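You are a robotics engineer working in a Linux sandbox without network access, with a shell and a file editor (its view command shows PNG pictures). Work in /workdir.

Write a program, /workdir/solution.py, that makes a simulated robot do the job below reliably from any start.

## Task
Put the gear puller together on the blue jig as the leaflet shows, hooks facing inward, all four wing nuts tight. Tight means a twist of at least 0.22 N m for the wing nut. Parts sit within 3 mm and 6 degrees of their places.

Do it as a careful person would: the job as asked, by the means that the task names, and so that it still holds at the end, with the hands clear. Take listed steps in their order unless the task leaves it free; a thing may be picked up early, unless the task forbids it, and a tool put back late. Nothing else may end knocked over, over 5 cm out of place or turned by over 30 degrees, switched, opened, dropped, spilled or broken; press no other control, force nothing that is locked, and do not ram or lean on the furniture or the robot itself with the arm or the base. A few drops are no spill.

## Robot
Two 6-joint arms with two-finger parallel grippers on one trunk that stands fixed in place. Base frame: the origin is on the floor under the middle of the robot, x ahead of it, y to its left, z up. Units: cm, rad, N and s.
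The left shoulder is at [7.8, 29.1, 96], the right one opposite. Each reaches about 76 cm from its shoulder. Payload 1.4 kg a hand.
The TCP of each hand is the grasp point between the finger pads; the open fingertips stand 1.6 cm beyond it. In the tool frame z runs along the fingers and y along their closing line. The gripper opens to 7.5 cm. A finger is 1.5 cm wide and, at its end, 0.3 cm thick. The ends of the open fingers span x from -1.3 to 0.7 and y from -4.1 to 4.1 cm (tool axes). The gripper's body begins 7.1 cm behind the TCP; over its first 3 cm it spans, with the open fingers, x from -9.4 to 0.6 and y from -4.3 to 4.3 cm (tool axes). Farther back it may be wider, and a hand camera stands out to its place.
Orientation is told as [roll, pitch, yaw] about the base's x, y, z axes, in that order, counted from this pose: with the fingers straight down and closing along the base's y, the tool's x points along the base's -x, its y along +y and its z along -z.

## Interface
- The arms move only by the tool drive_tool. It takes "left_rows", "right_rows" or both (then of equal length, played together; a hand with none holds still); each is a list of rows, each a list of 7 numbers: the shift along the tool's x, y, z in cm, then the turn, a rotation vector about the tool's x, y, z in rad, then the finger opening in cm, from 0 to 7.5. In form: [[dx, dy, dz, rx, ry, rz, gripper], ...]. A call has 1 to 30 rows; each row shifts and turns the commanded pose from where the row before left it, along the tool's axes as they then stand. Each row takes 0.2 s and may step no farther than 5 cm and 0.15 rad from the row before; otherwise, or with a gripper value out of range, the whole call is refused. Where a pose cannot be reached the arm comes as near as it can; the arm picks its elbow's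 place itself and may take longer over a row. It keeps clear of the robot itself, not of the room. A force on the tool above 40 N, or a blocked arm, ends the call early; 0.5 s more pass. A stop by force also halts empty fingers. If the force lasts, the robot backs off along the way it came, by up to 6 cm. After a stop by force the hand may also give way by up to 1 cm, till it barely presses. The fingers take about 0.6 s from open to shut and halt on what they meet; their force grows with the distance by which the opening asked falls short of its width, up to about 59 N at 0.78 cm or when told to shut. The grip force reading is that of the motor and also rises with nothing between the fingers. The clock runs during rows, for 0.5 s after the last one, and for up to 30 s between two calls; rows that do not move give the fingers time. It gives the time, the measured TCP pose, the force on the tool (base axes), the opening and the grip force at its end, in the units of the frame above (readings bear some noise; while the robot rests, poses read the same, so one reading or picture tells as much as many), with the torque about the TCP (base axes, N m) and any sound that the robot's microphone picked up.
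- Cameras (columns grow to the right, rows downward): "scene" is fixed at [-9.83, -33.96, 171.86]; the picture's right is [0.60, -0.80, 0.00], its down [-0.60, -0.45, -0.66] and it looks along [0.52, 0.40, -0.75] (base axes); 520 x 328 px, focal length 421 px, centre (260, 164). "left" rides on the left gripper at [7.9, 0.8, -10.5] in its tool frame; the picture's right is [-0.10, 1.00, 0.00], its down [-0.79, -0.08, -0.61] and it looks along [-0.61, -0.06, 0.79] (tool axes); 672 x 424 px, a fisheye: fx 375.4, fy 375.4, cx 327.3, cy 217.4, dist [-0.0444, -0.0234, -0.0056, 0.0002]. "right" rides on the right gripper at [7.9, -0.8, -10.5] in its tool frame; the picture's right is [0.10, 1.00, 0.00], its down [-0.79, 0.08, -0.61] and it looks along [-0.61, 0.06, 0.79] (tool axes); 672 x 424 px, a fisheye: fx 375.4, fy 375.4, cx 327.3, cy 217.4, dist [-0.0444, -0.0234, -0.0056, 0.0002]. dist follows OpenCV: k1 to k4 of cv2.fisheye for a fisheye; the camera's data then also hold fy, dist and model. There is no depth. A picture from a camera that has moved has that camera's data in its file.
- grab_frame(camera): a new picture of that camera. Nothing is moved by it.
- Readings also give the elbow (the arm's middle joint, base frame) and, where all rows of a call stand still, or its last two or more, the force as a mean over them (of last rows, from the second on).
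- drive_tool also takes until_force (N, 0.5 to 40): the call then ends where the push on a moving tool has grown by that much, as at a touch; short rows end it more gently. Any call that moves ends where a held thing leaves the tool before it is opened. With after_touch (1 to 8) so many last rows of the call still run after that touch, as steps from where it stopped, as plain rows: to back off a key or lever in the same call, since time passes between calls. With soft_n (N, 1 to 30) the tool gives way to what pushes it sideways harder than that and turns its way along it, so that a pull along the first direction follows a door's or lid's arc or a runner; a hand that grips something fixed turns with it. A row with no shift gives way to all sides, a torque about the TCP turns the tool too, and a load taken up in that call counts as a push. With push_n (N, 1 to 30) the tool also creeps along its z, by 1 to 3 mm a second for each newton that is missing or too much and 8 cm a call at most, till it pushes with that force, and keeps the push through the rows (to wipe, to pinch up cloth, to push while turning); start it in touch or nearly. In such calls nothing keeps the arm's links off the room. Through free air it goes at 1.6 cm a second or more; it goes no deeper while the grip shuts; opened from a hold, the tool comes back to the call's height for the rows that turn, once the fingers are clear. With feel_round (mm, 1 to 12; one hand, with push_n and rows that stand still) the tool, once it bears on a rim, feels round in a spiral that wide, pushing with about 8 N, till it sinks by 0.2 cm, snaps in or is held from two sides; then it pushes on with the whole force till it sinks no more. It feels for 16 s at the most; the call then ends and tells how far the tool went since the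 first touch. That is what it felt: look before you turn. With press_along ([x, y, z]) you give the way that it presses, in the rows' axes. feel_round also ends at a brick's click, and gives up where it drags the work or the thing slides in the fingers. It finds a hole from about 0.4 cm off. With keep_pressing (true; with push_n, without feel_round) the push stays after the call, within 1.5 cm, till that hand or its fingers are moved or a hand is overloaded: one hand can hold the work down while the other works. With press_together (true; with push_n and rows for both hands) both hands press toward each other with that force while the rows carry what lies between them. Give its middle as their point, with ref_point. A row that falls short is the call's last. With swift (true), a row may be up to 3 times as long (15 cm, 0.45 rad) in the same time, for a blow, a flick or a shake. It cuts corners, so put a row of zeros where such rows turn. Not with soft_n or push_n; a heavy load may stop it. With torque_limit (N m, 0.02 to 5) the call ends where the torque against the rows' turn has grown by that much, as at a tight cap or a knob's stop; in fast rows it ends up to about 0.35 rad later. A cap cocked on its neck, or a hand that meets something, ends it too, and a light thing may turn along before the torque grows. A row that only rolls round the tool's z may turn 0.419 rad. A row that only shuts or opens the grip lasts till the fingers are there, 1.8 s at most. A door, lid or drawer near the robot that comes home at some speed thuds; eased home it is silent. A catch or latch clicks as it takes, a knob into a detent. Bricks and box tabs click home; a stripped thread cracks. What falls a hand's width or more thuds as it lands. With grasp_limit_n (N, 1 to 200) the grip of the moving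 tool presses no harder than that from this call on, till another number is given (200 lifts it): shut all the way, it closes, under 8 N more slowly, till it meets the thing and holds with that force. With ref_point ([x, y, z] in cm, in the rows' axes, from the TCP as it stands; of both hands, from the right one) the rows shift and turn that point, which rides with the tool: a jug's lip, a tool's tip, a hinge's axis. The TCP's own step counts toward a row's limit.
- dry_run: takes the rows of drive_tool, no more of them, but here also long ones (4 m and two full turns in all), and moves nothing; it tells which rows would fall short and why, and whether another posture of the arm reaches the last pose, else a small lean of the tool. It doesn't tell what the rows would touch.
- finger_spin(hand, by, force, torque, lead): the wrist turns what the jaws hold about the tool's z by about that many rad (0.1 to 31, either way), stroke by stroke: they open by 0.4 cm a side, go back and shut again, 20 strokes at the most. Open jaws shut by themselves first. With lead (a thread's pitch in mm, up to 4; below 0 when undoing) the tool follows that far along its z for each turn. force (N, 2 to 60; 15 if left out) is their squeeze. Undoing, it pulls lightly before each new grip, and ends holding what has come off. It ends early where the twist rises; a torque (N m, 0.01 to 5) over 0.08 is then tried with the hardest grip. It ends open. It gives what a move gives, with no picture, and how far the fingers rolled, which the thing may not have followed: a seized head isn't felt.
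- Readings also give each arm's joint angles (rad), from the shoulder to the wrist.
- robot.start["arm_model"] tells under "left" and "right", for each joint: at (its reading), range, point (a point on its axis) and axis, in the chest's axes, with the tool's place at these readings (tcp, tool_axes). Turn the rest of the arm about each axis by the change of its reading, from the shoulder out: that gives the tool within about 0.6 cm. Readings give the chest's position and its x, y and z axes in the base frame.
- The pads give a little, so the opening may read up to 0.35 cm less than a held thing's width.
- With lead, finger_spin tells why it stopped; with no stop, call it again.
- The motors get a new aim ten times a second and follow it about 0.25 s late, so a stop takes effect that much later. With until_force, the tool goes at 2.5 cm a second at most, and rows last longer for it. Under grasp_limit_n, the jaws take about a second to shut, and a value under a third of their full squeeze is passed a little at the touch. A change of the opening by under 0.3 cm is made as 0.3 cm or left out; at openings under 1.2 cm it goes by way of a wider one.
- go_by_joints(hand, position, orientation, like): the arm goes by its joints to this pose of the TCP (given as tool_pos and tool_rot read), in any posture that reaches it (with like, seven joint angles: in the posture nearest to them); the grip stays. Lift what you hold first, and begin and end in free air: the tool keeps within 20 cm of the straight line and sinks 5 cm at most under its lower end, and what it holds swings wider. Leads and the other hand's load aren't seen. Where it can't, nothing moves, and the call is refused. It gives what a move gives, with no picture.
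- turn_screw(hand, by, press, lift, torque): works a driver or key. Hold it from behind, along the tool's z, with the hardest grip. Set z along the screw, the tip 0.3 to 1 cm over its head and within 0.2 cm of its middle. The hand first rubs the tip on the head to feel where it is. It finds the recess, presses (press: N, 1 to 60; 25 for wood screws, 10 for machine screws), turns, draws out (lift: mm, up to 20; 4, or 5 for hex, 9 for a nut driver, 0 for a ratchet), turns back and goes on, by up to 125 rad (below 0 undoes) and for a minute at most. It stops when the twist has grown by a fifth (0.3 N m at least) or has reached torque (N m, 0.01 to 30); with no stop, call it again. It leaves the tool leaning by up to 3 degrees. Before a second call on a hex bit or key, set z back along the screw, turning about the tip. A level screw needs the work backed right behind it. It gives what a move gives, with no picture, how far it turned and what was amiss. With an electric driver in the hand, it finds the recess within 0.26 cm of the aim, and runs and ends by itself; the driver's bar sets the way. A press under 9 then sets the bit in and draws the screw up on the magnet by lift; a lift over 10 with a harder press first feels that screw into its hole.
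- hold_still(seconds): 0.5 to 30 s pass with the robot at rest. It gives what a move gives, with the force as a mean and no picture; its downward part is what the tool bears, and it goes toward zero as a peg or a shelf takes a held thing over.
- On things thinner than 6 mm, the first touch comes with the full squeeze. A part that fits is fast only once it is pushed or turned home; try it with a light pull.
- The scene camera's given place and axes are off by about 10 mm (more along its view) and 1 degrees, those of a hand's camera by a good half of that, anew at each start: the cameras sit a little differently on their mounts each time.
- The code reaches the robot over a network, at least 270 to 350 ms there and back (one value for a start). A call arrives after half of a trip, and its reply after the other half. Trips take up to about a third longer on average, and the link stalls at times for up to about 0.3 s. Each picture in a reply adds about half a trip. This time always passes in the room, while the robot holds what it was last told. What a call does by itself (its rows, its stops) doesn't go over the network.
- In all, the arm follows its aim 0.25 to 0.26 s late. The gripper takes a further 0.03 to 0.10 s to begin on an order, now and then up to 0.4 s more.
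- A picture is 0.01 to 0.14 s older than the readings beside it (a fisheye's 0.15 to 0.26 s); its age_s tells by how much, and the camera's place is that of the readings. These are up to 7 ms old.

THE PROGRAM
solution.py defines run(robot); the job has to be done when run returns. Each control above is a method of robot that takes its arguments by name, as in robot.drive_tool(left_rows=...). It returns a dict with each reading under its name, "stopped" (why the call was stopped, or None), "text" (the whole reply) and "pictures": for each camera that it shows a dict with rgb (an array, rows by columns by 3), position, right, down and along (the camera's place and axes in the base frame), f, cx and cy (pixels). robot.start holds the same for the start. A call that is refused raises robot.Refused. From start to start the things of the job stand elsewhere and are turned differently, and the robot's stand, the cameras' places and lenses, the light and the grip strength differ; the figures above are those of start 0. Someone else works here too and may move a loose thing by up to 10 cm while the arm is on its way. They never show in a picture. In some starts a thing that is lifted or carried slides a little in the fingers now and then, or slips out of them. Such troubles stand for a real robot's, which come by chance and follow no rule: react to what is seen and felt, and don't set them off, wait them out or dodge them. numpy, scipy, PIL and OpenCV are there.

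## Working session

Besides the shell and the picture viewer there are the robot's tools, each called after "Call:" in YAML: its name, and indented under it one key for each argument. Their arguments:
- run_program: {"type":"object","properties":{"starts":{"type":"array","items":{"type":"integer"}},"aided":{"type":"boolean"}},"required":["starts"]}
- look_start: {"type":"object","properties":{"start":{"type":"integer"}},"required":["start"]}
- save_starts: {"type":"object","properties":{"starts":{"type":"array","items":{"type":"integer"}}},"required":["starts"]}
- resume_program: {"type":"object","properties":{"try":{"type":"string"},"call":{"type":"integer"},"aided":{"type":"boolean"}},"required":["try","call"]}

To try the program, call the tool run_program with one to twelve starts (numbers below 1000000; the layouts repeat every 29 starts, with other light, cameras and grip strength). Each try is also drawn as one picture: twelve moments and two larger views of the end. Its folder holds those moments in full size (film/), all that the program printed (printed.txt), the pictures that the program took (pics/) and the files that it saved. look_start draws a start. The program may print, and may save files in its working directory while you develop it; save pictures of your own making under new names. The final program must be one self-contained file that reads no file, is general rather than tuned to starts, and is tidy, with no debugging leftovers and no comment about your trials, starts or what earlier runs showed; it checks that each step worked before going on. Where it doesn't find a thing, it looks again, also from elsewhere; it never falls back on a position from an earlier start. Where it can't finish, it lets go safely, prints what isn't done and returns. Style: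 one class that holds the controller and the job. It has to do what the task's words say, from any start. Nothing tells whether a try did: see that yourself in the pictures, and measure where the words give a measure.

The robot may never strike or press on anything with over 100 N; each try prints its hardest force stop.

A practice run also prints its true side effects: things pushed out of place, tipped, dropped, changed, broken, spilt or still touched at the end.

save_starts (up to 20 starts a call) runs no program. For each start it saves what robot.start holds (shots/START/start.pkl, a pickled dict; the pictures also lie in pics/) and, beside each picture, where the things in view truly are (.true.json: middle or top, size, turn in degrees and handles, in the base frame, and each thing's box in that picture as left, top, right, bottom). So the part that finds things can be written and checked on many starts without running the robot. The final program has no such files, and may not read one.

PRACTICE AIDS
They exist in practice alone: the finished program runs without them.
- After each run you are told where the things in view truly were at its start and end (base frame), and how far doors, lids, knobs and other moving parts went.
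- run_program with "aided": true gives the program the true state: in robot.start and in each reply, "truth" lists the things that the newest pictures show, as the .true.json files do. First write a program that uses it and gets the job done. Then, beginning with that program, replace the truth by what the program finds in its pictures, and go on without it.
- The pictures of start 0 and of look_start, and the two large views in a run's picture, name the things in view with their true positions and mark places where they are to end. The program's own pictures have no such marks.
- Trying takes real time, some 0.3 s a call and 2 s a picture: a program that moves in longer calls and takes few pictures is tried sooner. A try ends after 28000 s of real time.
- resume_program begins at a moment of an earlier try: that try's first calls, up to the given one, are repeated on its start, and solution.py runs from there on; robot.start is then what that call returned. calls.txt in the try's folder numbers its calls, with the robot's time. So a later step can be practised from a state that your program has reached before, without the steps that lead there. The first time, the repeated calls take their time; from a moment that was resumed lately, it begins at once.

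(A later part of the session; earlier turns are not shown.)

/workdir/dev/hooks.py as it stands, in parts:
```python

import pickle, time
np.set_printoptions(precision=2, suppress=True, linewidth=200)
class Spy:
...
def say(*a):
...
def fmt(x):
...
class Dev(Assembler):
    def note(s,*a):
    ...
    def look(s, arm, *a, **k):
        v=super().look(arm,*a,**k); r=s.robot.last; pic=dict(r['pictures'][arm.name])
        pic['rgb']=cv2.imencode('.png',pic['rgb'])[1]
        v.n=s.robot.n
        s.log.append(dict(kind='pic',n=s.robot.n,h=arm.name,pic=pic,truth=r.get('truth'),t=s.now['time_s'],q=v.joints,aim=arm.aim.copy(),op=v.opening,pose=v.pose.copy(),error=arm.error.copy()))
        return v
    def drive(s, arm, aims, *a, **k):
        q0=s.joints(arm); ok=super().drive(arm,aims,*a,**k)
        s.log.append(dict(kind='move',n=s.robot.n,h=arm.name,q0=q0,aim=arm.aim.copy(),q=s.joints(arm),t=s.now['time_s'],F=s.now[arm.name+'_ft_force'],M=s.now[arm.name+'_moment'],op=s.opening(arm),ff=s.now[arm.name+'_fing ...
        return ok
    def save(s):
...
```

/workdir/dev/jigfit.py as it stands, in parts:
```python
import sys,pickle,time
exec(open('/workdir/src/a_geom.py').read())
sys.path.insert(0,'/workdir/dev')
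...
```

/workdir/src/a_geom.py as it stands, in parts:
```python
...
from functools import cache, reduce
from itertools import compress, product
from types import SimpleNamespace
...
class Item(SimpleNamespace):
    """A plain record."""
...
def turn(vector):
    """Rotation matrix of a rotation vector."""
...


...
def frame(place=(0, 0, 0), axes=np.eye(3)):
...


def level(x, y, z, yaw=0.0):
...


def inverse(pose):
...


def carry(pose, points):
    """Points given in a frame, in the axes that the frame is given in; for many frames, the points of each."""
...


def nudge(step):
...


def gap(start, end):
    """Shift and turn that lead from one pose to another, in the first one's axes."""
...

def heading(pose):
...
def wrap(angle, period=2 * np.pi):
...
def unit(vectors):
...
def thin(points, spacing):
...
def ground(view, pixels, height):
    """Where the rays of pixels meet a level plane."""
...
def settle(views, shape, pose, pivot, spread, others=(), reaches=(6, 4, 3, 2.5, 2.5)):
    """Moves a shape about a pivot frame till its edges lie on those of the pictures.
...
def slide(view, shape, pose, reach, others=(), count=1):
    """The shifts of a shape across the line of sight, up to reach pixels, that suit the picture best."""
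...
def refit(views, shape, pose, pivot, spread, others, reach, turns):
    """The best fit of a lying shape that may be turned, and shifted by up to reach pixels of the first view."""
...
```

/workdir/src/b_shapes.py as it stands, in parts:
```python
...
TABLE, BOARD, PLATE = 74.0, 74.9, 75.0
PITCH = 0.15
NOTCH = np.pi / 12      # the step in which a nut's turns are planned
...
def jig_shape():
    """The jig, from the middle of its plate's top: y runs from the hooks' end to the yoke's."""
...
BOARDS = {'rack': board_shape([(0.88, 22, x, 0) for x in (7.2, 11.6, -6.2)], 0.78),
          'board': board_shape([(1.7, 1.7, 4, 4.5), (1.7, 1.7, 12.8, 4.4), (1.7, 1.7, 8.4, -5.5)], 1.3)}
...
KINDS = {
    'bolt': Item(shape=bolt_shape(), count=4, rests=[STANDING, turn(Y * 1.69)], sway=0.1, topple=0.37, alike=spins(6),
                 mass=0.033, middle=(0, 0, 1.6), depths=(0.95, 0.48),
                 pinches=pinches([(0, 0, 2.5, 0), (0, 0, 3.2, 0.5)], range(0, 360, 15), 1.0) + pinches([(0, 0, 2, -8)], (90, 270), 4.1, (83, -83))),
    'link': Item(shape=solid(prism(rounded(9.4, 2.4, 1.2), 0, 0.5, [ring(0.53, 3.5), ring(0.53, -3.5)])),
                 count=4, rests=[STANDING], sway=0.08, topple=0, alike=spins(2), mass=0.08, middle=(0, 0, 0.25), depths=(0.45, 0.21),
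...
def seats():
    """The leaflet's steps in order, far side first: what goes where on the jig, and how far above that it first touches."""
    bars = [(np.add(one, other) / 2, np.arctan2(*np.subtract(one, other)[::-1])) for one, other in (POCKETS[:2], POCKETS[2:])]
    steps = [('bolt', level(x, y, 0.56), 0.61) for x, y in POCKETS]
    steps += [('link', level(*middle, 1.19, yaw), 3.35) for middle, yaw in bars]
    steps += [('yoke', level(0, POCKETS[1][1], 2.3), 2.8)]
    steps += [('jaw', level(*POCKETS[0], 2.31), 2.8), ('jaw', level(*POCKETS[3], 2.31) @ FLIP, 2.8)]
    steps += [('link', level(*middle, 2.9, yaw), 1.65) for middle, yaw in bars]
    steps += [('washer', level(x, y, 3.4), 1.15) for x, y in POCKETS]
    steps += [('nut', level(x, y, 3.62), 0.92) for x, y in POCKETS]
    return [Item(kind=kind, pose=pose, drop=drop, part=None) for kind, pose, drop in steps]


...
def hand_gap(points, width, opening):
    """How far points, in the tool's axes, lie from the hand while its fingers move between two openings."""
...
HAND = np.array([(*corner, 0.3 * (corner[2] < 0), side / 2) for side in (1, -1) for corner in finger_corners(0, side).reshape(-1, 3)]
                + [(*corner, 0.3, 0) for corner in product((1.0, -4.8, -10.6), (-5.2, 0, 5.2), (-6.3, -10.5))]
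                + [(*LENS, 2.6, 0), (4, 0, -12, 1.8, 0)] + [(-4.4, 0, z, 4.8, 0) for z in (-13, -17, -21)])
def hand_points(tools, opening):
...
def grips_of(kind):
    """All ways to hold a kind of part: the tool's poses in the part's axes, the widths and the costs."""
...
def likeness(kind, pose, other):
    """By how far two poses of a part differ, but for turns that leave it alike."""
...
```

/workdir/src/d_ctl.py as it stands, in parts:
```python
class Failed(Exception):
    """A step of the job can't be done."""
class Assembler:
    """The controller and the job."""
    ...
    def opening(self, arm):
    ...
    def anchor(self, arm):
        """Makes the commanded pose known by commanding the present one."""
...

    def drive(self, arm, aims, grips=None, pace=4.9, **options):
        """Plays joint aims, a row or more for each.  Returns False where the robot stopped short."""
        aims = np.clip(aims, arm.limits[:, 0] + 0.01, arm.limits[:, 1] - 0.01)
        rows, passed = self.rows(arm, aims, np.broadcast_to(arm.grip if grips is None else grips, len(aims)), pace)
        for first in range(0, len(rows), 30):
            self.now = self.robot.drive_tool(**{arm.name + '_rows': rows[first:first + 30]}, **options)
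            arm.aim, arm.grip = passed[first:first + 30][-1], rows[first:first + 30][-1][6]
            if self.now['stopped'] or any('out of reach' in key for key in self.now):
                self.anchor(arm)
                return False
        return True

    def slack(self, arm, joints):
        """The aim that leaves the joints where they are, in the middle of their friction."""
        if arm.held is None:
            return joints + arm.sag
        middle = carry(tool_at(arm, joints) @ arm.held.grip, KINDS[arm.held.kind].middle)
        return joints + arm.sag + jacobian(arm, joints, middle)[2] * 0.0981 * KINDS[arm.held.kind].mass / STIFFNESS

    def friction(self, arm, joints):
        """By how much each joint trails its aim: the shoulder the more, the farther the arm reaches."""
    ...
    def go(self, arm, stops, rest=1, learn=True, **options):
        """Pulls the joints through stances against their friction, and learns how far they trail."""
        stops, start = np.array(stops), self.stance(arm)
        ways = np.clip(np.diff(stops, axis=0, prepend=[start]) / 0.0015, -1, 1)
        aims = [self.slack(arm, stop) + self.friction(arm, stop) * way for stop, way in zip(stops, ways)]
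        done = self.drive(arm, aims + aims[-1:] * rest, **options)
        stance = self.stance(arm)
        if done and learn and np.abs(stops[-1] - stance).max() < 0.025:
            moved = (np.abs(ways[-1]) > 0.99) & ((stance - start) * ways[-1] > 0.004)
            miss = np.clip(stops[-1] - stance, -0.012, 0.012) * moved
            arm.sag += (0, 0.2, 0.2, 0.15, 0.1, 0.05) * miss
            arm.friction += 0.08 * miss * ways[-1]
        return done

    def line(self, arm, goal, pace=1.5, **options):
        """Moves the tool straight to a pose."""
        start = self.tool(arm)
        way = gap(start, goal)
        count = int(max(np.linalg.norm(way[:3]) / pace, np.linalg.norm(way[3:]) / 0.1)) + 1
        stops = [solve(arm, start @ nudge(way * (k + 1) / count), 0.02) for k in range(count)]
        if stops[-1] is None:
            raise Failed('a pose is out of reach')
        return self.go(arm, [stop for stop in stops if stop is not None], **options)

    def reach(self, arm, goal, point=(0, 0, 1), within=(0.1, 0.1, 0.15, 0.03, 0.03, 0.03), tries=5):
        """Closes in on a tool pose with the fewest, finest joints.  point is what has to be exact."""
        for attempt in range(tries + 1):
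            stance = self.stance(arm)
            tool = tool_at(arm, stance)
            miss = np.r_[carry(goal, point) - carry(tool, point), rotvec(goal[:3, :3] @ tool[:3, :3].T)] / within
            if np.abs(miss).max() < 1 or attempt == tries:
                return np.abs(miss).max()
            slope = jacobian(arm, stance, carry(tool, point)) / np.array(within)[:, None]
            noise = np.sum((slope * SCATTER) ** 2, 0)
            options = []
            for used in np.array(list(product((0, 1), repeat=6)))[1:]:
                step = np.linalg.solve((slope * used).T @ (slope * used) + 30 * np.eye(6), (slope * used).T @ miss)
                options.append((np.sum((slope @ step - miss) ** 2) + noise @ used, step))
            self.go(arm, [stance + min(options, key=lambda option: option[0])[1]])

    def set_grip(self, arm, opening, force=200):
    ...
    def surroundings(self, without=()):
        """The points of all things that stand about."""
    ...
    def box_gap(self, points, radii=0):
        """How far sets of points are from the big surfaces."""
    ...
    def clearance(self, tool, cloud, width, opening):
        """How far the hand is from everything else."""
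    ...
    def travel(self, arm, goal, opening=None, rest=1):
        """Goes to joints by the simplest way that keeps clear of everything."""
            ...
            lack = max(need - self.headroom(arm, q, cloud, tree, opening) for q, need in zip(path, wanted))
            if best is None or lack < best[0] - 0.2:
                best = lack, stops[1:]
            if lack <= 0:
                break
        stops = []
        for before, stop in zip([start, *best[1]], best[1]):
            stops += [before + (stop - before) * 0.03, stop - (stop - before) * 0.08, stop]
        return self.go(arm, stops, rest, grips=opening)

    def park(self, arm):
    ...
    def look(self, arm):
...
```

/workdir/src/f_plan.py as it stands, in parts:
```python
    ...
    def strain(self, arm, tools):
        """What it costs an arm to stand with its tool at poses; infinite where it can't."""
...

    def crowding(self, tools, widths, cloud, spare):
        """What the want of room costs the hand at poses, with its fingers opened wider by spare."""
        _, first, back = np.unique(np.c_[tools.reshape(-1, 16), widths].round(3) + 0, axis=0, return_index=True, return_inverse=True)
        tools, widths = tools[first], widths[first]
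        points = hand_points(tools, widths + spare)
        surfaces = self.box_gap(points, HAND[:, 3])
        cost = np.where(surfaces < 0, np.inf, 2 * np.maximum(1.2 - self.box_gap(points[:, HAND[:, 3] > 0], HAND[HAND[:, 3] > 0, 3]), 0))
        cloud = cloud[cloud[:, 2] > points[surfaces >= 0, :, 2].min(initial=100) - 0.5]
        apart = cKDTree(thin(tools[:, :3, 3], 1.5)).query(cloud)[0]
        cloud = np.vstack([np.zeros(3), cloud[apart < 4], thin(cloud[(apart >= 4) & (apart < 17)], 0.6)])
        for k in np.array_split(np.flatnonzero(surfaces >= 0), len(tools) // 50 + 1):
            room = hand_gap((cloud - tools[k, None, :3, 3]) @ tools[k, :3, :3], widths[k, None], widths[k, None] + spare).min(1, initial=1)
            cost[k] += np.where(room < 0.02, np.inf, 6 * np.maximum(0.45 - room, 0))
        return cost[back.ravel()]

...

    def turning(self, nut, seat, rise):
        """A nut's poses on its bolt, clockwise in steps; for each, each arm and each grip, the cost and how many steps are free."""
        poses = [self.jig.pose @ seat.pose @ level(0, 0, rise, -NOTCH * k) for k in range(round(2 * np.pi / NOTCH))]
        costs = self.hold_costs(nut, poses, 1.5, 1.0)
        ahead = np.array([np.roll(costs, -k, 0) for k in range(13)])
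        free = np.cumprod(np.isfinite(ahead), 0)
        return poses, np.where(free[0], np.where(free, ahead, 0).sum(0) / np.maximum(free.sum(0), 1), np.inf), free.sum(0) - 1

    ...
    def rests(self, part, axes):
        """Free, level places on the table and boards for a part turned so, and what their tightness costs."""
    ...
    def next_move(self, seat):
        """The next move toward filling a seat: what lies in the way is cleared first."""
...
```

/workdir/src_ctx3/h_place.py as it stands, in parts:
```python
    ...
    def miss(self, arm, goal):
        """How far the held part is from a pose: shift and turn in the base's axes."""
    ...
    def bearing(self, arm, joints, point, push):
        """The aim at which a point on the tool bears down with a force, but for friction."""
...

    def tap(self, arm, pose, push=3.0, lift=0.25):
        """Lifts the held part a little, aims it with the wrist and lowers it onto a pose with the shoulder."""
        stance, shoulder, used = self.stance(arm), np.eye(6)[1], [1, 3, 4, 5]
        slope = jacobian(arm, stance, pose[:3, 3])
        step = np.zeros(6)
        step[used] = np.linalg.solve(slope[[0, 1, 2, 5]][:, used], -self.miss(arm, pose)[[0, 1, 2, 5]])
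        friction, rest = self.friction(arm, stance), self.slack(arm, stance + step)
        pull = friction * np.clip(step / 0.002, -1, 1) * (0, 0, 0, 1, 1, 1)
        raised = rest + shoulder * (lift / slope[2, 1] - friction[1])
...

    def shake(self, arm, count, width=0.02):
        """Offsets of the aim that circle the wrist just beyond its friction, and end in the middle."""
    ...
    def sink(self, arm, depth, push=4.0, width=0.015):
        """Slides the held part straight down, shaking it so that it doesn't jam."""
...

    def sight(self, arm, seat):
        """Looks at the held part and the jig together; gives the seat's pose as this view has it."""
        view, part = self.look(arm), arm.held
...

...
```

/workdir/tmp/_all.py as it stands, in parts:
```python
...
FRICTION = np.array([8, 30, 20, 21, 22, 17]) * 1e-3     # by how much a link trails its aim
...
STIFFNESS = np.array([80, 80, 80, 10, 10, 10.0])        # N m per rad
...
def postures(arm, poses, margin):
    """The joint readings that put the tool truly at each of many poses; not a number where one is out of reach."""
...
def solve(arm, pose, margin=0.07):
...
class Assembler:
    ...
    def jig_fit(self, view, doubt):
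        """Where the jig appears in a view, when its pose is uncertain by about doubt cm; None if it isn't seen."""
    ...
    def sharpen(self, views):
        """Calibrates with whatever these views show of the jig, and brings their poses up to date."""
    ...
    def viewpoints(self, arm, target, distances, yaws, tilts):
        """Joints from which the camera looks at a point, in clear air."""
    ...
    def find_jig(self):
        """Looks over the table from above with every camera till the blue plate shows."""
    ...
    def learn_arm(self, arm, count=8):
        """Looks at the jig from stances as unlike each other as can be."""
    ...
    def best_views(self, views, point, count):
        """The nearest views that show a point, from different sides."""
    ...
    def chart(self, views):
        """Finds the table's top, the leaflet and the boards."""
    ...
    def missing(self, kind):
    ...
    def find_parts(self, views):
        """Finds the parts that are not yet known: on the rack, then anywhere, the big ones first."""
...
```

```bash
cd /workdir; python3 - <<'E'
p='src/f_plan.py'; s=open(p).read()
old=s[s.index("    def crowding"):s.index("    def turning")]
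new='''    def crowding(self, tools, widths, openings, cloud):
        """What the want of room costs the hand at poses, while its fingers move between widths and openings."""
        _, first, back = np.unique(np.c_[tools.reshape(-1, 16), widths].round(3) + 0, axis=0, return_index=True, return_inverse=True)
        tools, widths, openings = tools[first], widths[first], openings[first]
        points = hand_points(tools, openings)
        surfaces = self.box_gap(points, HAND[:, 3])
        cost = np.where(surfaces < 0, np.inf, 2 * np.maximum(1.2 - self.box_gap(points[:, HAND[:, 3] > 0], HAND[HAND[:, 3] > 0, 3]), 0))
        cloud = cloud[cloud[:, 2] > points[surfaces >= 0, :, 2].min(initial=100) - 0.5]
        apart = cKDTree(thin(tools[:, :3, 3], 1.5)).query(cloud)[0]
        cloud = np.vstack([np.zeros(3), cloud[apart < 4.5], thin(cloud[(apart >= 4.5) & (apart < 17)], 0.6)])
        for k in np.array_split(np.flatnonzero(surfaces >= 0), len(tools) // 50 + 1):
            room = hand_gap((cloud - tools[k, None, :3, 3]) @ tools[k, :3, :3], widths[k, None], openings[k, None]).min(1, initial=1)
            cost[k] += np.where(room < 0.02, np.inf, 6 * np.maximum(0.45 - room, 0))
        return cost[back.ravel()]

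    def hold_costs(self, part, poses, lift, spare):
        """For each pose of a part, each arm and each grip: what it costs to hold it there and straight above, and to open by spare."""
        grips = grips_of(part.kind)
        tools = np.array(poses)[:, None] @ grips.tools
        costs = np.stack([np.maximum(self.strain(arm, tools), self.strain(arm, frame(Z * lift) @ tools)) for arm in self.arms], 1)
        which, k = np.nonzero(np.isfinite(costs).any(1))
        if len(k):
            costs[which, :, k] += self.crowding(tools[which, k], grips.widths[k], (grips.widths + spare)[k], self.surroundings([part]))[:, None]
        return costs

'''
s=s.replace(old,new)
s=s.replace("costs = self.hold_costs(nut, poses, 1.5, 1.0)\n","widths = grips_of('nut').widths\n        costs = self.hold_costs(nut, poses, 1.5, PAST_WINGS - widths) + np.where(widths < 1, np.inf, 0)\n")
open(p,'w').write(s)
p='src/b_shapes.py'; s=open(p).read()
s=s.replace("NOTCH = ","PAST_WINGS = 5.4        # the opening at which the fingers pass round a nut's wings\nNOTCH = ")
open(p,'w').write(s)

p='src/d_ctl.py'; s=open(p).read()
old=s[s.index("    def drive"):s.index("    def slack")]
new='''    def drive(self, arm, aims, grips=None, pace=4.9, **options):
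        """Plays joint aims, a row or more for each.  Returns False where a limit on the torque ended it."""
        aims = np.clip(aims, arm.limits[:, 0] + 0.01, arm.limits[:, 1] - 0.01)
        rows, passed = self.rows(arm, aims, np.broadcast_to(arm.grip if grips is None else grips, len(aims)), pace)
        for first in range(0, len(rows), 30):
            self.now = self.robot.drive_tool(**{arm.name + '_rows': rows[first:first + 30]}, **options)
            arm.aim, arm.grip = passed[first:first + 30][-1], rows[first:first + 30][-1][6]
            stopped = self.now['stopped'] or any('out of reach' in key for key in self.now)
            if stopped:
                self.anchor(arm)
            if arm.held is not None and abs(self.opening(arm) - arm.held.width) > 0.35:
                raise Failed(f'a {arm.held.kind} slipped')
            if stopped and 'torque_limit' in options:
                return False
            if stopped:
                raise Failed('the arm was stopped')
        return True

'''
s=s.replace(old,new)
s=s.replace('''        done = self.drive(arm, aims + aims[-1:] * rest, **options)
        stance = self.stance(arm)
        if done and learn and''','''        self.drive(arm, aims + aims[-1:] * rest, **options)
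        stance = self.stance(arm)
        if learn and''').replace('''            arm.friction += 0.08 * miss * ways[-1]
        return done
''','''            arm.friction += 0.08 * miss * ways[-1]
''')
old=s[s.index("    def line"):s.index("    def reach")]
new='''    def line(self, arm, *goals, pace=1.5, **options):
        """Moves the tool straight from pose to pose."""
        stops = []
        for start, goal in zip([self.tool(arm), *goals], goals):
            way = gap(start, goal)
            count = int(max(np.linalg.norm(way[:3]) / pace, np.linalg.norm(way[3:]) / 0.14)) + 1
            stops += [solve(arm, start @ nudge(way * (k + 1) / count), 0.02) for k in range(count)]
        if stops[-1] is None:
            raise Failed('a pose is out of reach')
        self.go(arm, [stop for stop in stops if stop is not None], **options)

'''
s=s.replace(old,new)
s=s.replace("        return self.go(arm, stops, rest, grips=opening)","        self.go(arm, stops, rest, grips=opening)")
open(p,'w').write(s)
E
cat > src/f_survey.py <<'E'

    def sweep(self, shift):
        """Takes pictures of the whole table top, each arm on its side."""
        views = []
        for arm, rows in zip(self.arms[::-1], ((-50, -35, -20, -5), (0, 15, 30, 45))):
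            spots = []
            for number, y in enumerate(rows):
                for x in (-17, 0, 16)[::1 if number % 2 else -1]:
                    way = (carry(self.jig.pose, (x + shift[0], y + shift[1], 0)) - arm.foot) * (1, 1, 0)
                    spot = arm.foot * (1, 1, 0) + unit(way) * np.clip(np.linalg.norm(way), 20, 56) + Z * PLATE
                    joints = next(self.viewpoints(arm, spot, (30, 35, 26), (shift[2],), (0.1, -0.1, 0.3, -0.3, 0.5)), None)
                    if joints is not None and all(np.linalg.norm(spot - other) > 8 for other in spots):
                        self.travel(arm, joints, 7.5)
                        views.append(self.look(arm))
                        spots.append(spot)
        return views

    def inspect(self, point, distances=(22, 26, 30, 35)):
        """Takes pictures of a place from up to three sides."""
        arm = min(self.arms, key=lambda arm: np.linalg.norm(point - arm.foot) - 8 * (arm is self.active))
        views = []
        for yaws, tilts in (((0.8, 0.5), (0.3, 0.1, 0.5)), ((0,), (-0.3, -0.1, 0.1, 0.3, 0.5)), ((-0.8, -0.5), (0.3, 0.1, 0.5))):
            joints = next(self.viewpoints(arm, point, distances, yaws, tilts), None)
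            if joints is not None:
                self.travel(arm, joints, 7.5)
                views.append(self.look(arm))
        return views

    def review(self, views):
        """Forgets the loose parts that these views don't confirm, and finds all that are missing in them."""
        for part in list(self.parts):
            middle = carry(part.pose, KINDS[part.kind].middle)
            near = self.best_views(views, middle, 3)
            if part.seat is None and len(near) > 1 and np.linalg.norm(near[0].pose[:3, 3] - middle) < 40:
                fit = settle(near, part.shape, part.pose, frame(middle), np.array([0.15, 0.15, 0.05, 0.01, 0.01, 0.05]), self.others(near[0], part))
                self.note('review', part.kind, fit.match)
                if fit.match < 0.42:
                    self.parts.remove(part)
        self.find_parts(views)

    def search(self, views=()):
        """Sweeps the table, each time from other places, till all parts are known."""
        views = list(views)
        for shift in ((0, 0, 0), (7, -7, 0.4), (-5, 7, -0.4))[bool(views):]:
            if any(map(self.missing, KINDS)):
                views += self.sweep(shift)
                self.review(views)

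    def get_ready(self):
        """Finds the jig, calibrates both arms on it, and finds everything else."""
        views = self.find_jig()
        self.boxes = self.stand + [(self.jig.pose @ frame((17, 0, -1), turn(Y * 0.25)) @ frame((2, 0, 14)), np.array([2, 29, 14]))]
        for arm in self.arms:
            self.learn_arm(arm)
        views += self.sweep((0, 0, 0))
        self.sharpen(views)
        self.chart(views)
        self.find_parts(views)
        doubtful = [part for part in self.parts if part.merit < 0.5]
        for part in doubtful:
            views += self.inspect(carry(part.pose, KINDS[part.kind].middle))
        self.parts = [part for part in self.parts if part not in doubtful]
        self.find_parts(views)
        self.search(views)

    def seek(self, part, places):
        """Looks for a part that isn't where it was thought to be: round the likely places first, then everywhere."""
        if part in self.parts:
            self.parts.remove(part)
        known, views = list(self.parts), []
        for place, distances in product(places, ((22, 26, 30, 35), (36, 32, 28))):
            if self.missing(part.kind):
                views += self.inspect(place, distances)
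                self.review(views)
        self.search()
        for other in self.parts:
            if other.kind == part.kind and other not in known:
                other.failures = part.failures
E
cat > src/g_job.py <<'E'

    # ------------------------------------------------------------ taking

    def relocate(self, view, part):
        """Fits a lying part to a close view, starting from where it is thought to be."""
        lean = 0.01 + 0.2 * part.sway
        turns = {'washer': (0,), 'bolt': (0, -0.35, 0.35)}.get(part.kind, np.arange(-1, 2) * 0.5 / part.shape.radius)
        fit = refit([view], part.shape, part.pose, carry(part.pose, KINDS[part.kind].middle), np.array([0.3, 0.3, 0.05 + lean, lean, lean, 0.15]),
                    self.others(view, part), 36, turns)
        self.note('refit', part.kind, fit.match, gap(part.pose, fit.pose))
        if fit.match < 0.45:
            raise Failed(f'a {part.kind} is not where it was')
        part.pose = fit.pose

    def held_fit(self, view, part):
        """Finds how a part sits in the fingers."""
        whole, pads = Item(**{**vars(view), 'usable': view.whole}), view.tool @ frame(Z)
        spread, swing = np.array([0.15, 0.05, 0.15, 0.03, 0.08, 0.06]), 0.5 / part.shape.radius
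        fit = settle([whole], part.shape, view.tool @ part.grip, pads, spread, view.fingers)
        if fit.match < 0.6 or part.kind == 'bolt':
            spins_about = [level(0, 0, 0, angle) for angle in ((0, -0.35, 0.35) if part.kind == 'bolt' else (0,))]
            for angle, spin in product((0, -swing, swing), spins_about):
                start = pads @ frame(axes=turn(Y * angle)) @ frame(-Z) @ part.grip @ spin
                for shift in slide(whole, part.shape, start, 24, view.fingers):
                    shift = frame(shift[:3, 3] - view.tool[:3, 1] * (view.tool[:3, 1] @ shift[:3, 3]))
                    other = settle([whole], part.shape, shift @ start, shift @ pads, spread, view.fingers, (4, 3, 3, 2.5, 2.5))
                    fit = other if other.match > fit.match + 0.03 else fit
        self.note('held', part.kind, fit.match, gap(part.grip, inverse(view.tool) @ fit.pose), self.opening(view.arm))
        if fit.match < 0.4:
            raise Failed(f'a {part.kind} sits wrongly in the fingers')
        part.grip = inverse(view.tool) @ fit.pose

    def shut(self, arm, part, width, force):
        """Shuts the fingers on a part and checks its width."""
        self.set_grip(arm, 0, force)
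        part.grip, part.width, arm.held = inverse(self.tool(arm)) @ part.pose, self.opening(arm), part
        self.note('shut', width, part.width, self.now[arm.name + '_finger_force'])
        if not -0.42 < part.width - width < 0.25:
            arm.held = None
            self.set_grip(arm, max(width, part.width) + 1)
            raise Failed(f'a {part.kind} was missed')

    def take(self, move):
        """Looks at a part from close by and picks it up.  Returns False if it lies otherwise than the move was planned for."""
        part, arm = move.part, move.arm
        planned = part.pose @ move.tool
        roomy = hand_gap(carry(inverse(planned), self.surroundings([part])), move.width, move.width + 1.8).min() > 0.3
        hovers = (solve(arm, frame(Z * rise) @ planned @ frame(-Z * back), 0.02) for rise, back in ((1, 4.5), (3, 2), (3, 0)))
        self.travel(arm, next((joints for joints in hovers if joints is not None), None), move.width + (1.8 if roomy else 1.2))
        self.relocate(self.look(arm), part)
        pose = part.pose @ move.tool
        if np.any(np.abs(gap(planned, pose)) > np.repeat([0.6, 0.12], 3)):
            return False
        self.line(arm, pose @ frame(-2.5 * Z))
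        self.reach(arm, pose @ frame(-2.5 * Z), within=(0.15, 0.15, 0.4, 0.03, 0.03, 0.03), tries=2)
        self.line(arm, pose)
        self.note('reach', self.reach(arm, pose, within=(0.12, 0.12, 0.12, 0.03, 0.03, 0.03)), gap(pose, self.tool(arm)))
        if self.box_gap(hand_points(pose, move.width), HAND[:, 3]) < 0.15:
            self.bear_down(arm, pose[:3, 3], 2)
        self.shut(arm, part, move.width, 12 if part.kind == 'washer' else 200)
        part.grip = inverse(move.tool @ nudge(gap(pose, self.tool(arm)) * (1, 0, 1, 0, 1, 0)))
        self.line(arm, frame(1.5 * Z) @ self.tool(arm), frame(4 * Z) @ self.tool(arm), pace=0.8)
        self.held_fit(self.look(arm), part)
        return True
E
python3 - <<'E'
p='/workdir/src/h_place.py'; s=open(p).read()
s=s[:s.index("    def sight")]
s=s.replace('''    def tap(''','''    def bear_down(self, arm, point, push):
        stance = self.stance(arm)
        self.drive(arm, [self.bearing(arm, stance, point, push) + np.eye(6)[1] * self.friction(arm, stance)] * 2)

    def tap(''')
s+='''    def as_seen(self, view, pose):
        """A pose on the jig, as this view of the jig has it."""
        fit = self.jig_fit(view, 0.2)
        self.note('jig', fit and fit.match, fit and (fit.pose @ inverse(self.jig.pose) @ pose - pose)[:3, 3])
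        return fit.pose @ inverse(self.jig.pose) @ pose if fit else pose

    def line_up(self, arm, home, drop):
        """Brings the held part just over where it first touches, going by a view of it and the jig together; gives its goal."""
        part = arm.held
        self.line(arm, frame(Z * (drop + 0.8)) @ home @ inverse(part.grip))
        view = self.look(arm)
        self.held_fit(view, part)
        goal = self.as_seen(view, home)
        self.reach(arm, frame(Z * (drop + 0.35)) @ goal @ inverse(part.grip), part.grip[:3, 3], (0.15, 0.15, 0.2, 0.015, 0.015, 0.02), 3)
        self.note('aimed', self.miss(arm, goal))
        return goal

    def insert(self, move):
        """Finds the hole by tapping, and slides the held part home."""
        arm, drop, chance, goal = move.arm, move.seat.drop, np.random.default_rng(move.part.failures), None
        for attempt in range(20):
            if attempt % 4 == 0 or goal is None:
                goal = self.line_up(arm, move.pose, drop)
            self.tap(arm, frame(np.r_[chance.normal(0, min(0.015 * attempt, 0.12), 2), drop]) @ goal)
            self.note('tap', self.miss(arm, goal))
            if self.miss(arm, goal)[2] > drop - 0.35:
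                self.drive(arm, arm.aim + self.shake(arm, 9))
                self.note('shaken', self.miss(arm, goal))
            if self.miss(arm, goal)[2] < drop - 0.35:
                for _ in range(4):
                    self.sink(arm, max(self.miss(arm, goal)[2] - move.short, 0))
                    self.note('sunk', self.miss(arm, goal))
                    if self.miss(arm, goal)[2] < move.short + 0.2:
                        return
                goal = None
        raise Failed(f'a {move.part.kind} would not go into its place')

    def release(self, arm, opening, lift=3.0):
        part, arm.held = arm.held, None
        part.pose = self.tool(arm) @ part.grip
        self.set_grip(arm, opening)
        self.line(arm, frame(Z * lift) @ self.tool(arm), learn=False)

    def confirm(self, view, part, home):
        """Checks in a view that a part has come to rest on its seat."""
        goal, others = self.as_seen(view, home), self.others(view, part)
        starts = [frame(Z * rise) @ goal for rise in (0, 0.25, 0.5)]
        fits = [settle([view], part.shape, start, start, np.array([0.03, 0.03, 0.15, 0.02, 0.02, 0.02]), others, (4, 3, 3, 2.5)) for start in starts]
        fit = max(fits, key=lambda fit: fit.match - 0.15 * abs(fit.pose[2, 3] - goal[2, 3]))
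        self.note('confirm', part.kind, fit.match, gap(goal, fit.pose))
        if fit.match < 0.35 or likeness(part.kind, fit.pose, goal) > 0.35:
            raise Failed(f'a {part.kind} is not on its seat')
        part.pose = home

    def mount(self, move):
        """Puts the held part on its seat."""
        arm, part = move.arm, move.part
        self.travel(arm, solve(arm, frame(Z * (move.seat.drop + 3)) @ move.pose @ inverse(part.grip), 0.02))
        if part.kind == 'nut':
            self.start_nut(move)
        else:
            self.insert(move)
            self.release(arm, part.width + 0.85)
            self.confirm(self.look(arm), part, move.pose)
        part.seat, move.seat.part = move.seat, part

    def set_down(self, arm, pose):
        """Lays the held part down, and lets go once it bears on the ground."""
        part = arm.held
        tool = pose @ inverse(part.grip)
        tool = frame(Z * max(0.05 - self.box_gap(hand_points(tool, part.width + 1), HAND[:, 3]), 0)) @ tool
        self.travel(arm, solve(arm, frame(3 * Z) @ tool, 0.02))
        self.line(arm, frame(0.2 * Z) @ tool, pace=1.0)
        self.bear_down(arm, pose[:3, 3], 2)
        self.release(arm, part.width + 1.2, 4)

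    def put_aside(self, arm):
        """Lays the held part down on the nearest free place that the arm reaches with it."""
        part, options = arm.held, []
        here, cloud = self.tool(arm) @ part.grip, self.surroundings()
        for yaw in np.arange(-3, 4) * 0.4:
            poses, tight = self.rests(part, turn(Z * yaw) @ here[:3, :3])
            costs = tight + self.strain(arm, poses @ inverse(part.grip)) + 0.1 * np.linalg.norm(poses[:, :3, 3] - here[:3, 3], axis=1)
            options += [(cost, pose) for cost, pose in zip(costs, poses) if np.isfinite(cost)]
        for _, pose in sorted(options, key=lambda option: option[0])[:200]:
            if self.clearance(frame(0.6 * Z) @ pose @ inverse(part.grip), cloud, part.width, part.width + 1.2) > 0.25:
                return self.set_down(arm, pose)
        raise Failed('no free place was found')
'''
open(p,'w').write(s)
E
cat > src/i_nut.py <<'E'

    # ------------------------------------------------------------ screwing

    def twist(self, arm, angle, push=2.0, step=0.14, **options):
        """Turns the held nut clockwise about the upright through its middle, bearing down on it."""
        tool, stance = self.tool(arm), self.stance(arm)
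        middle, count = (tool @ arm.held.grip)[:3, 3], int(abs(angle) / step) + 1
        stops = [solve(arm, level(*middle - Z * PITCH * part / (2 * np.pi), -part) @ frame(-middle) @ tool, 0.01)
                 for part in angle * np.arange(1, count + 1) / count]
        stops = list(takewhile(lambda stop: stop is not None, stops))
        if not stops:
            return True
        ways = np.clip(np.diff(stops, axis=0, prepend=[stance]) / 0.003, -1, 1)
        ways[:, 1] = np.maximum(ways[:, 1], 0) + 0.3 * np.minimum(ways[:, 1], 0)
        aims = [self.bearing(arm, stop, middle, push) + self.friction(arm, stop) * way for stop, way in zip(stops, ways)]
        return self.drive(arm, aims + aims[-1:], **options)

    def wobble(self, arm):
        """How far the held nut follows a light push to either side."""
        rest, places = self.slack(arm, self.stance(arm)), []
        for side in (1, -1):
            self.drive(arm, [rest + np.eye(6)[4] * side * (arm.friction + 0.03)] * 2)
            places.append((self.tool(arm) @ arm.held.grip)[:3, 3])
        return np.linalg.norm(places[1] - places[0])

    def start_nut(self, move):
        """Sets the held nut on its bolt and turns it till the thread has taken."""
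        arm, nut, drop = move.arm, move.part, move.seat.drop
        for attempt in range(6):
            goal = self.line_up(arm, move.pose, drop)
            for _ in range(4):
                self.tap(arm, frame(Z * drop) @ goal)
                self.note('tap', self.miss(arm, goal))
                if np.linalg.norm(self.miss(arm, goal)[:2]) < 0.1:
                    break
            self.twist(arm, np.pi, 4)
            self.note('twisted', self.miss(arm, goal))
            wobble = self.wobble(arm)
            self.note('wobble', wobble)
            if wobble < 0.5:
                return self.release(arm, PAST_WINGS, 0.8)
            self.line(arm, frame(Z) @ self.tool(arm))
            self.travel(arm, solve(arm, frame(Z * (drop + 2)) @ move.pose @ inverse(nut.grip), 0.02))
        raise Failed('a nut would not take to its thread')

    def find_nut(self, view, nut):
        """Fits a nut on its bolt to a view: it can only be turned and stand higher or lower.  Gives how high it stands."""
        home, others, fits = self.as_seen(view, self.jig.pose @ nut.seat.pose), self.others(view, nut), []
        yaw, rise = heading(nut.pose) - heading(home), np.clip(nut.pose[2, 3] - home[2, 3], 0, nut.seat.drop)
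        for starts in ([(yaw, rise), (yaw + 0.2, rise), (yaw - 0.2, rise)], product(np.arange(12) * NOTCH, (0.1, 0.45, 0.8))):
            for start in (home @ level(0, 0, rise, yaw) for yaw, rise in starts):
                fits.append(settle([view], nut.shape, start, start, np.array([0.04, 0.04, 0.2, 0.01, 0.01, 0.15]), others))
            fit = max(fits, key=lambda fit: fit.match)
            if fit.match > 0.55:
                break
        self.note('nut', fit.match, gap(home, fit.pose), 'off', gap(nut.pose, fit.pose))
        if fit.match < 0.35:
            raise Failed('a nut is not on its bolt')
        nut.pose = fit.pose
        return fit.pose[2, 3] - home[2, 3]

    def swing(self, arm, nut, goal):
        """Takes the open fingers round a nut and down to a grip on it."""
        middle, tool = nut.pose[:3, 3], self.tool(arm)
        if self.active is not arm or np.linalg.norm(tool[:3, 3] - goal[:3, 3]) > 3:
            self.travel(arm, solve(arm, frame(3 * Z) @ goal, 0.02), PAST_WINGS)
            tool = self.tool(arm)
        angle = wrap(np.arctan2(*goal[1::-1, 1]) - np.arctan2(*tool[1::-1, 1]) - (self.stance(arm)[5] - postures(arm, goal, -1)[5]))
        angle += self.stance(arm)[5] - postures(arm, goal, -1)[5]
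        count = int(abs(angle) / 0.27) + 1
        self.line(arm, *[level(*middle + 0.7 * Z, -angle * k / count) @ frame(-middle) @ goal for k in range(count)[::-1]], goal)
        self.note('swung', self.reach(arm, goal, within=(0.2, 0.2, 0.15, 0.03, 0.03, 0.05), tries=3), gap(goal, self.tool(arm)))

    def torque(self, arm):
        """The clockwise twist of the wrist's last joint, beyond its friction."""
        return ((arm.aim - self.joints(arm))[5] - FRICTION[5]) * STIFFNESS[5]

    def tighten(self, nut):
        """Runs a nut down its bolt, stroke by stroke, and pulls it tight."""
        grips = grips_of('nut')
        poses, costs, free = self.turning(nut, nut.seat, 0.05)
        worth = free - 0.8 * (costs + grips.costs)
        side = np.argmax(worth.max(2).mean(0) + [arm is self.active for arm in self.arms])
        arm, free, worth, onward = self.arms[side], free[:, side], worth[:, side], worth[:, side].max(1)
        for stroke in range(60):
            rise = self.find_nut(self.look(self.active), nut)
            notch = np.argmin([abs(wrap(heading(pose) - heading(nut.pose))) for pose in poses])
            options = [(worth[notch, k] - free[notch, k] + steps + onward[(notch + steps) % len(poses)], k, steps)
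                       for k in np.flatnonzero(np.isfinite(worth[notch])) for steps in range(1, free[notch, k] + 1)]
            if not options:
                raise Failed('no grip on a nut was found')
            _, k, steps = max(options)
            self.note('stroke', stroke, arm.name, steps, grips.widths[k], grips.costs[k], np.degrees(np.arcsin(-(nut.pose @ grips.tools[k])[2, 0])))
            self.swing(arm, nut, level(*nut.pose[:3, 3], heading(nut.pose)) @ grips.tools[k])
            self.shut(arm, nut, grips.widths[k], 35)
            freely = self.twist(arm, steps * NOTCH, step=0.14 if rise > 0.3 else 0.09, torque_limit=0.3)
            self.note('twisted', freely, self.torque(arm), self.now[arm.name + '_moment'], self.miss(arm, nut.pose))
            tight = False
            for _ in range(0 if freely and self.torque(arm) < 0.25 else 4):
                self.twist(arm, 0.09, step=0.03)
                self.note('proof', self.torque(arm), self.now[arm.name + '_moment'], self.miss(arm, nut.pose))
                if tight := self.torque(arm) > 0.42:
                    break
            self.release(arm, PAST_WINGS, 0.8)
            if tight and self.find_nut(self.look(arm), nut) < 0.3:
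                nut.seat.tight = True
                return self.line(arm, frame(3 * Z) @ self.tool(arm))
        raise Failed('a nut did not get tight')
E
cat > src/j_main.py <<'E'

    # ------------------------------------------------------------ the job

    def free_hand(self):
        """Empties the working hand safely and lifts it clear; gives the places where its load may be now."""
        arm, places = self.active, []
        if arm is not None:
            part, tool = arm.held, self.tool(arm)
            places = [tool[:3, 3] * (1, 1, 0) + PLATE * Z]
            if part is not None and part.seat is None and self.opening(arm) > 0.1:
                part.width = self.opening(arm)
                self.line(arm, frame(Z * max(PLATE + 8 - tool[2, 3], 1)) @ tool, pace=0.8)
                self.put_aside(arm)
                return [part.pose[:3, 3]]
            arm.held = None
            self.set_grip(arm, max(self.opening(arm) + 0.8, 1.5))
            self.line(arm, frame(Z * max(PLATE + 9 - tool[2, 3], 0.5)) @ tool)
        return places

    def advance(self, seat):
        """Makes the next move toward filling a seat; after a mishap, looks for the part."""
        move = self.next_move(seat)
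        part = move.part
        self.note('=== move', seat.kind, part.kind, move.arm.name, bool(move.seat), move.cost, part.pose[:3, 3].round(1).tolist(),
                  np.degrees(np.arcsin(-(part.pose @ move.tool)[2, 0])), move.width, self.now['time_s'])
        try:
            if not self.take(move):
                return
            if move.seat:
                return self.mount(move)
            self.set_down(move.arm, move.pose)
            places = [move.pose[:3, 3]]
        except Failed as trouble:
            self.note('!! trouble', trouble)
            part.failures += 1
            places = self.free_hand() + [part.pose[:3, 3]]
        self.seek(part, places)

    def fill(self, seat):
        for _ in range(30):
            if seat.part is None:
                self.advance(seat)
            elif seat.kind == 'nut' and not seat.tight:
                try:
                    self.tighten(seat.part)
                except Failed as trouble:
                    self.note('!! trouble', trouble)
                    self.free_hand()
            else:
                return
        raise Failed(f'a {seat.kind} could not be put in its place')

    def work(self):
        try:
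            self.get_ready()
            for seat in self.seats:
                self.fill(seat)
        except Failed as trouble:
            print(f'Not finished: {trouble}.')
        self.park(self.active)
E
cat > src/z_run.py <<'E'


def run(robot):
    Assembler(robot).work()
E
python3 - <<'E'
p='/workdir/src/a_geom.py'; s=open(p).read()
s=s.replace("from itertools import compress, product","from itertools import compress, product, takewhile")
open(p,'w').write(s)
p='/workdir/src/b_shapes.py'; s=open(p).read()
s=s.replace("drop=drop, part=None)","drop=drop, part=None, tight=False)")
open(p,'w').write(s)
E
mv src/f_survey.py src/e_sur.py
cat > dev/aid.py <<'E'

def dump(j,name):
    """the job's state, for resume_program"""
    idx=lambda L,x: None if x is None else next(k for k,y in enumerate(L) if y is x)
    d=dict(arms=[{k:v for k,v in vars(a).items() if k!='held'} for a in j.arms],held=[idx(j.parts,a.held) for a in j.arms],active=idx(j.arms,j.active),
      fixtures=[f.pose for f in j.fixtures],boxes=j.boxes,stand=j.stand,leaflet=j.leaflet,top=j.top,heights=None if j.heights is None else j.heights.astype(np.float32),
      parts=[{**{k:v for k,v in vars(p).items() if k!='shape'},'seat':idx(j.seats,p.seat)} for p in j.parts],tight=[s.tight for s in j.seats],n=j.robot.n)
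    pickle.dump(d,open(f'state_{name}.pkl','wb')); say('STATE',name,j.robot.n)
def load(robot,path,cls=None):
    d=pickle.load(open(path,'rb')); j=(cls or Dev).__new__(cls or Dev)
    j.robot=Spy(robot); j.robot.n=d['n']; j.now=robot.start; j.log=[]; j.t0=time.time()
    j.arms=[Item(**a,held=None) for a in d['arms']]; j.active=None if d['active'] is None else j.arms[d['active']]
    j.jig=Item(kind='jig',shape=jig_shape(),pose=d['fixtures'][0]); j.seats=seats(); j.sightings=[]
    for k in ('boxes','stand','leaflet','top','heights'): setattr(j,k,d[k])
    j.fixtures=[j.jig]+[Item(kind=k,shape=s,pose=p) for (k,s),p in zip(BOARDS.items(),d['fixtures'][1:])]
    j.parts=[Item(**p,shape=KINDS[p['kind']].shape) for p in d['parts']]
    for p in j.parts:
        if p.seat is not None: p.seat=j.seats[p.seat]; p.seat.part=p
    for s,t in zip(j.seats,d['tight']): s.tight=t
    for a,h in zip(j.arms,d['held']): a.held=None if h is None else j.parts[h]
    return j
E
cat > dev/full.py <<'E'
class Full(Dev):
    def fill(s,seat):
        k=s.seats.index(seat); dump(s,f's{k}'); s.save(); say('######## seat',k,seat.kind,'t',s.now['time_s'],'cpu',round(time.process_time()))
        super().fill(seat)
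    def get_ready(s):
        super().get_ready()
        for p in s.parts: say('part',p.kind,p.pose[:3,3].round(1),'up',fmt(float(p.pose[2,2])),'merit',fmt(p.merit))
def run(robot):
    j=Full(robot)
    try: j.work(); say('END',j.now['time_s'],'cpu',time.process_time())
    except Exception: say(traceback.format_exc()); print('crashed')
    finally: j.save()
E
python3 - <<'E'
p='/workdir/dev/hooks.py'; s=open(p).read()
s=s.replace("pic['rgb']=cv2.imencode('.png',pic['rgb'])[1]","pic['rgb']=cv2.imencode('.jpg',pic['rgb'],[cv2.IMWRITE_JPEG_QUALITY,97,cv2.IMWRITE_JPEG_SAMPLING_FACTOR,cv2.IMWRITE_JPEG_SAMPLING_FACTOR_444])[1]")
s=s.replace("error=arm.error.copy()))","error=arm.error.copy(),\n            white=arm.white,jig=s.jig.pose,parts=[(p.kind,p.pose,p.grip if p is arm.held else None,p.seat is not None) for p in s.parts]))")
s=s.replace("import pickle, time","import pickle, time\ncv2.setNumThreads(1)")
open(p,'w').write(s)
E
dev/build.sh dev/full.py; cat dev/fake.py; df -h /workdir | tail -1; du -sh runs
```

```text
1911 solution.py
"""kinematic stand-in to catch python errors: python3 dev/fake.py START"""
import sys,pickle,json,os,numpy as np
sys.path.insert(0,'/workdir'); import solution as S
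s=int(sys.argv[1]); st=pickle.load(open(f'/workdir/shots/{s}/start.pkl','rb'))
st['truth']=[t for c in ('scene','left','right') for t in json.load(open(f'/workdir/shots/{s}/pics/000_{c}.true.json'))['things']]
j=S.Dev(S.Item(start=st,Refused=Exception)); S.setup(j,st['truth'])
import time
for seat in j.seats:
    t=time.time(); G=j.jig.pose@seat.pose
    ps=[(j.plan(p,[G@m for m in S.KINDS[seat.kind].alike],seat.drop),p) for p in j.parts if p.kind==seat.kind and not p.placed]
    print(seat.kind,[pl and (pl.arm.name[0],round(pl.cost,1),int(np.degrees(np.arcsin(-(pl.goal@pl.grip.tool)[2,0]))),round(pl.release,1)) for pl,p in ps],round(time.time()-t,1))
    ok=[x for x in ps if x[0]]
    if ps:
        p=min(ok,key=lambda x:x[0].cost)[1] if ok else ps[0][1]; p.placed=True; p.pose=G
/dev/vda        252G  3.6G   78G   5% /
2.0G	runs
```

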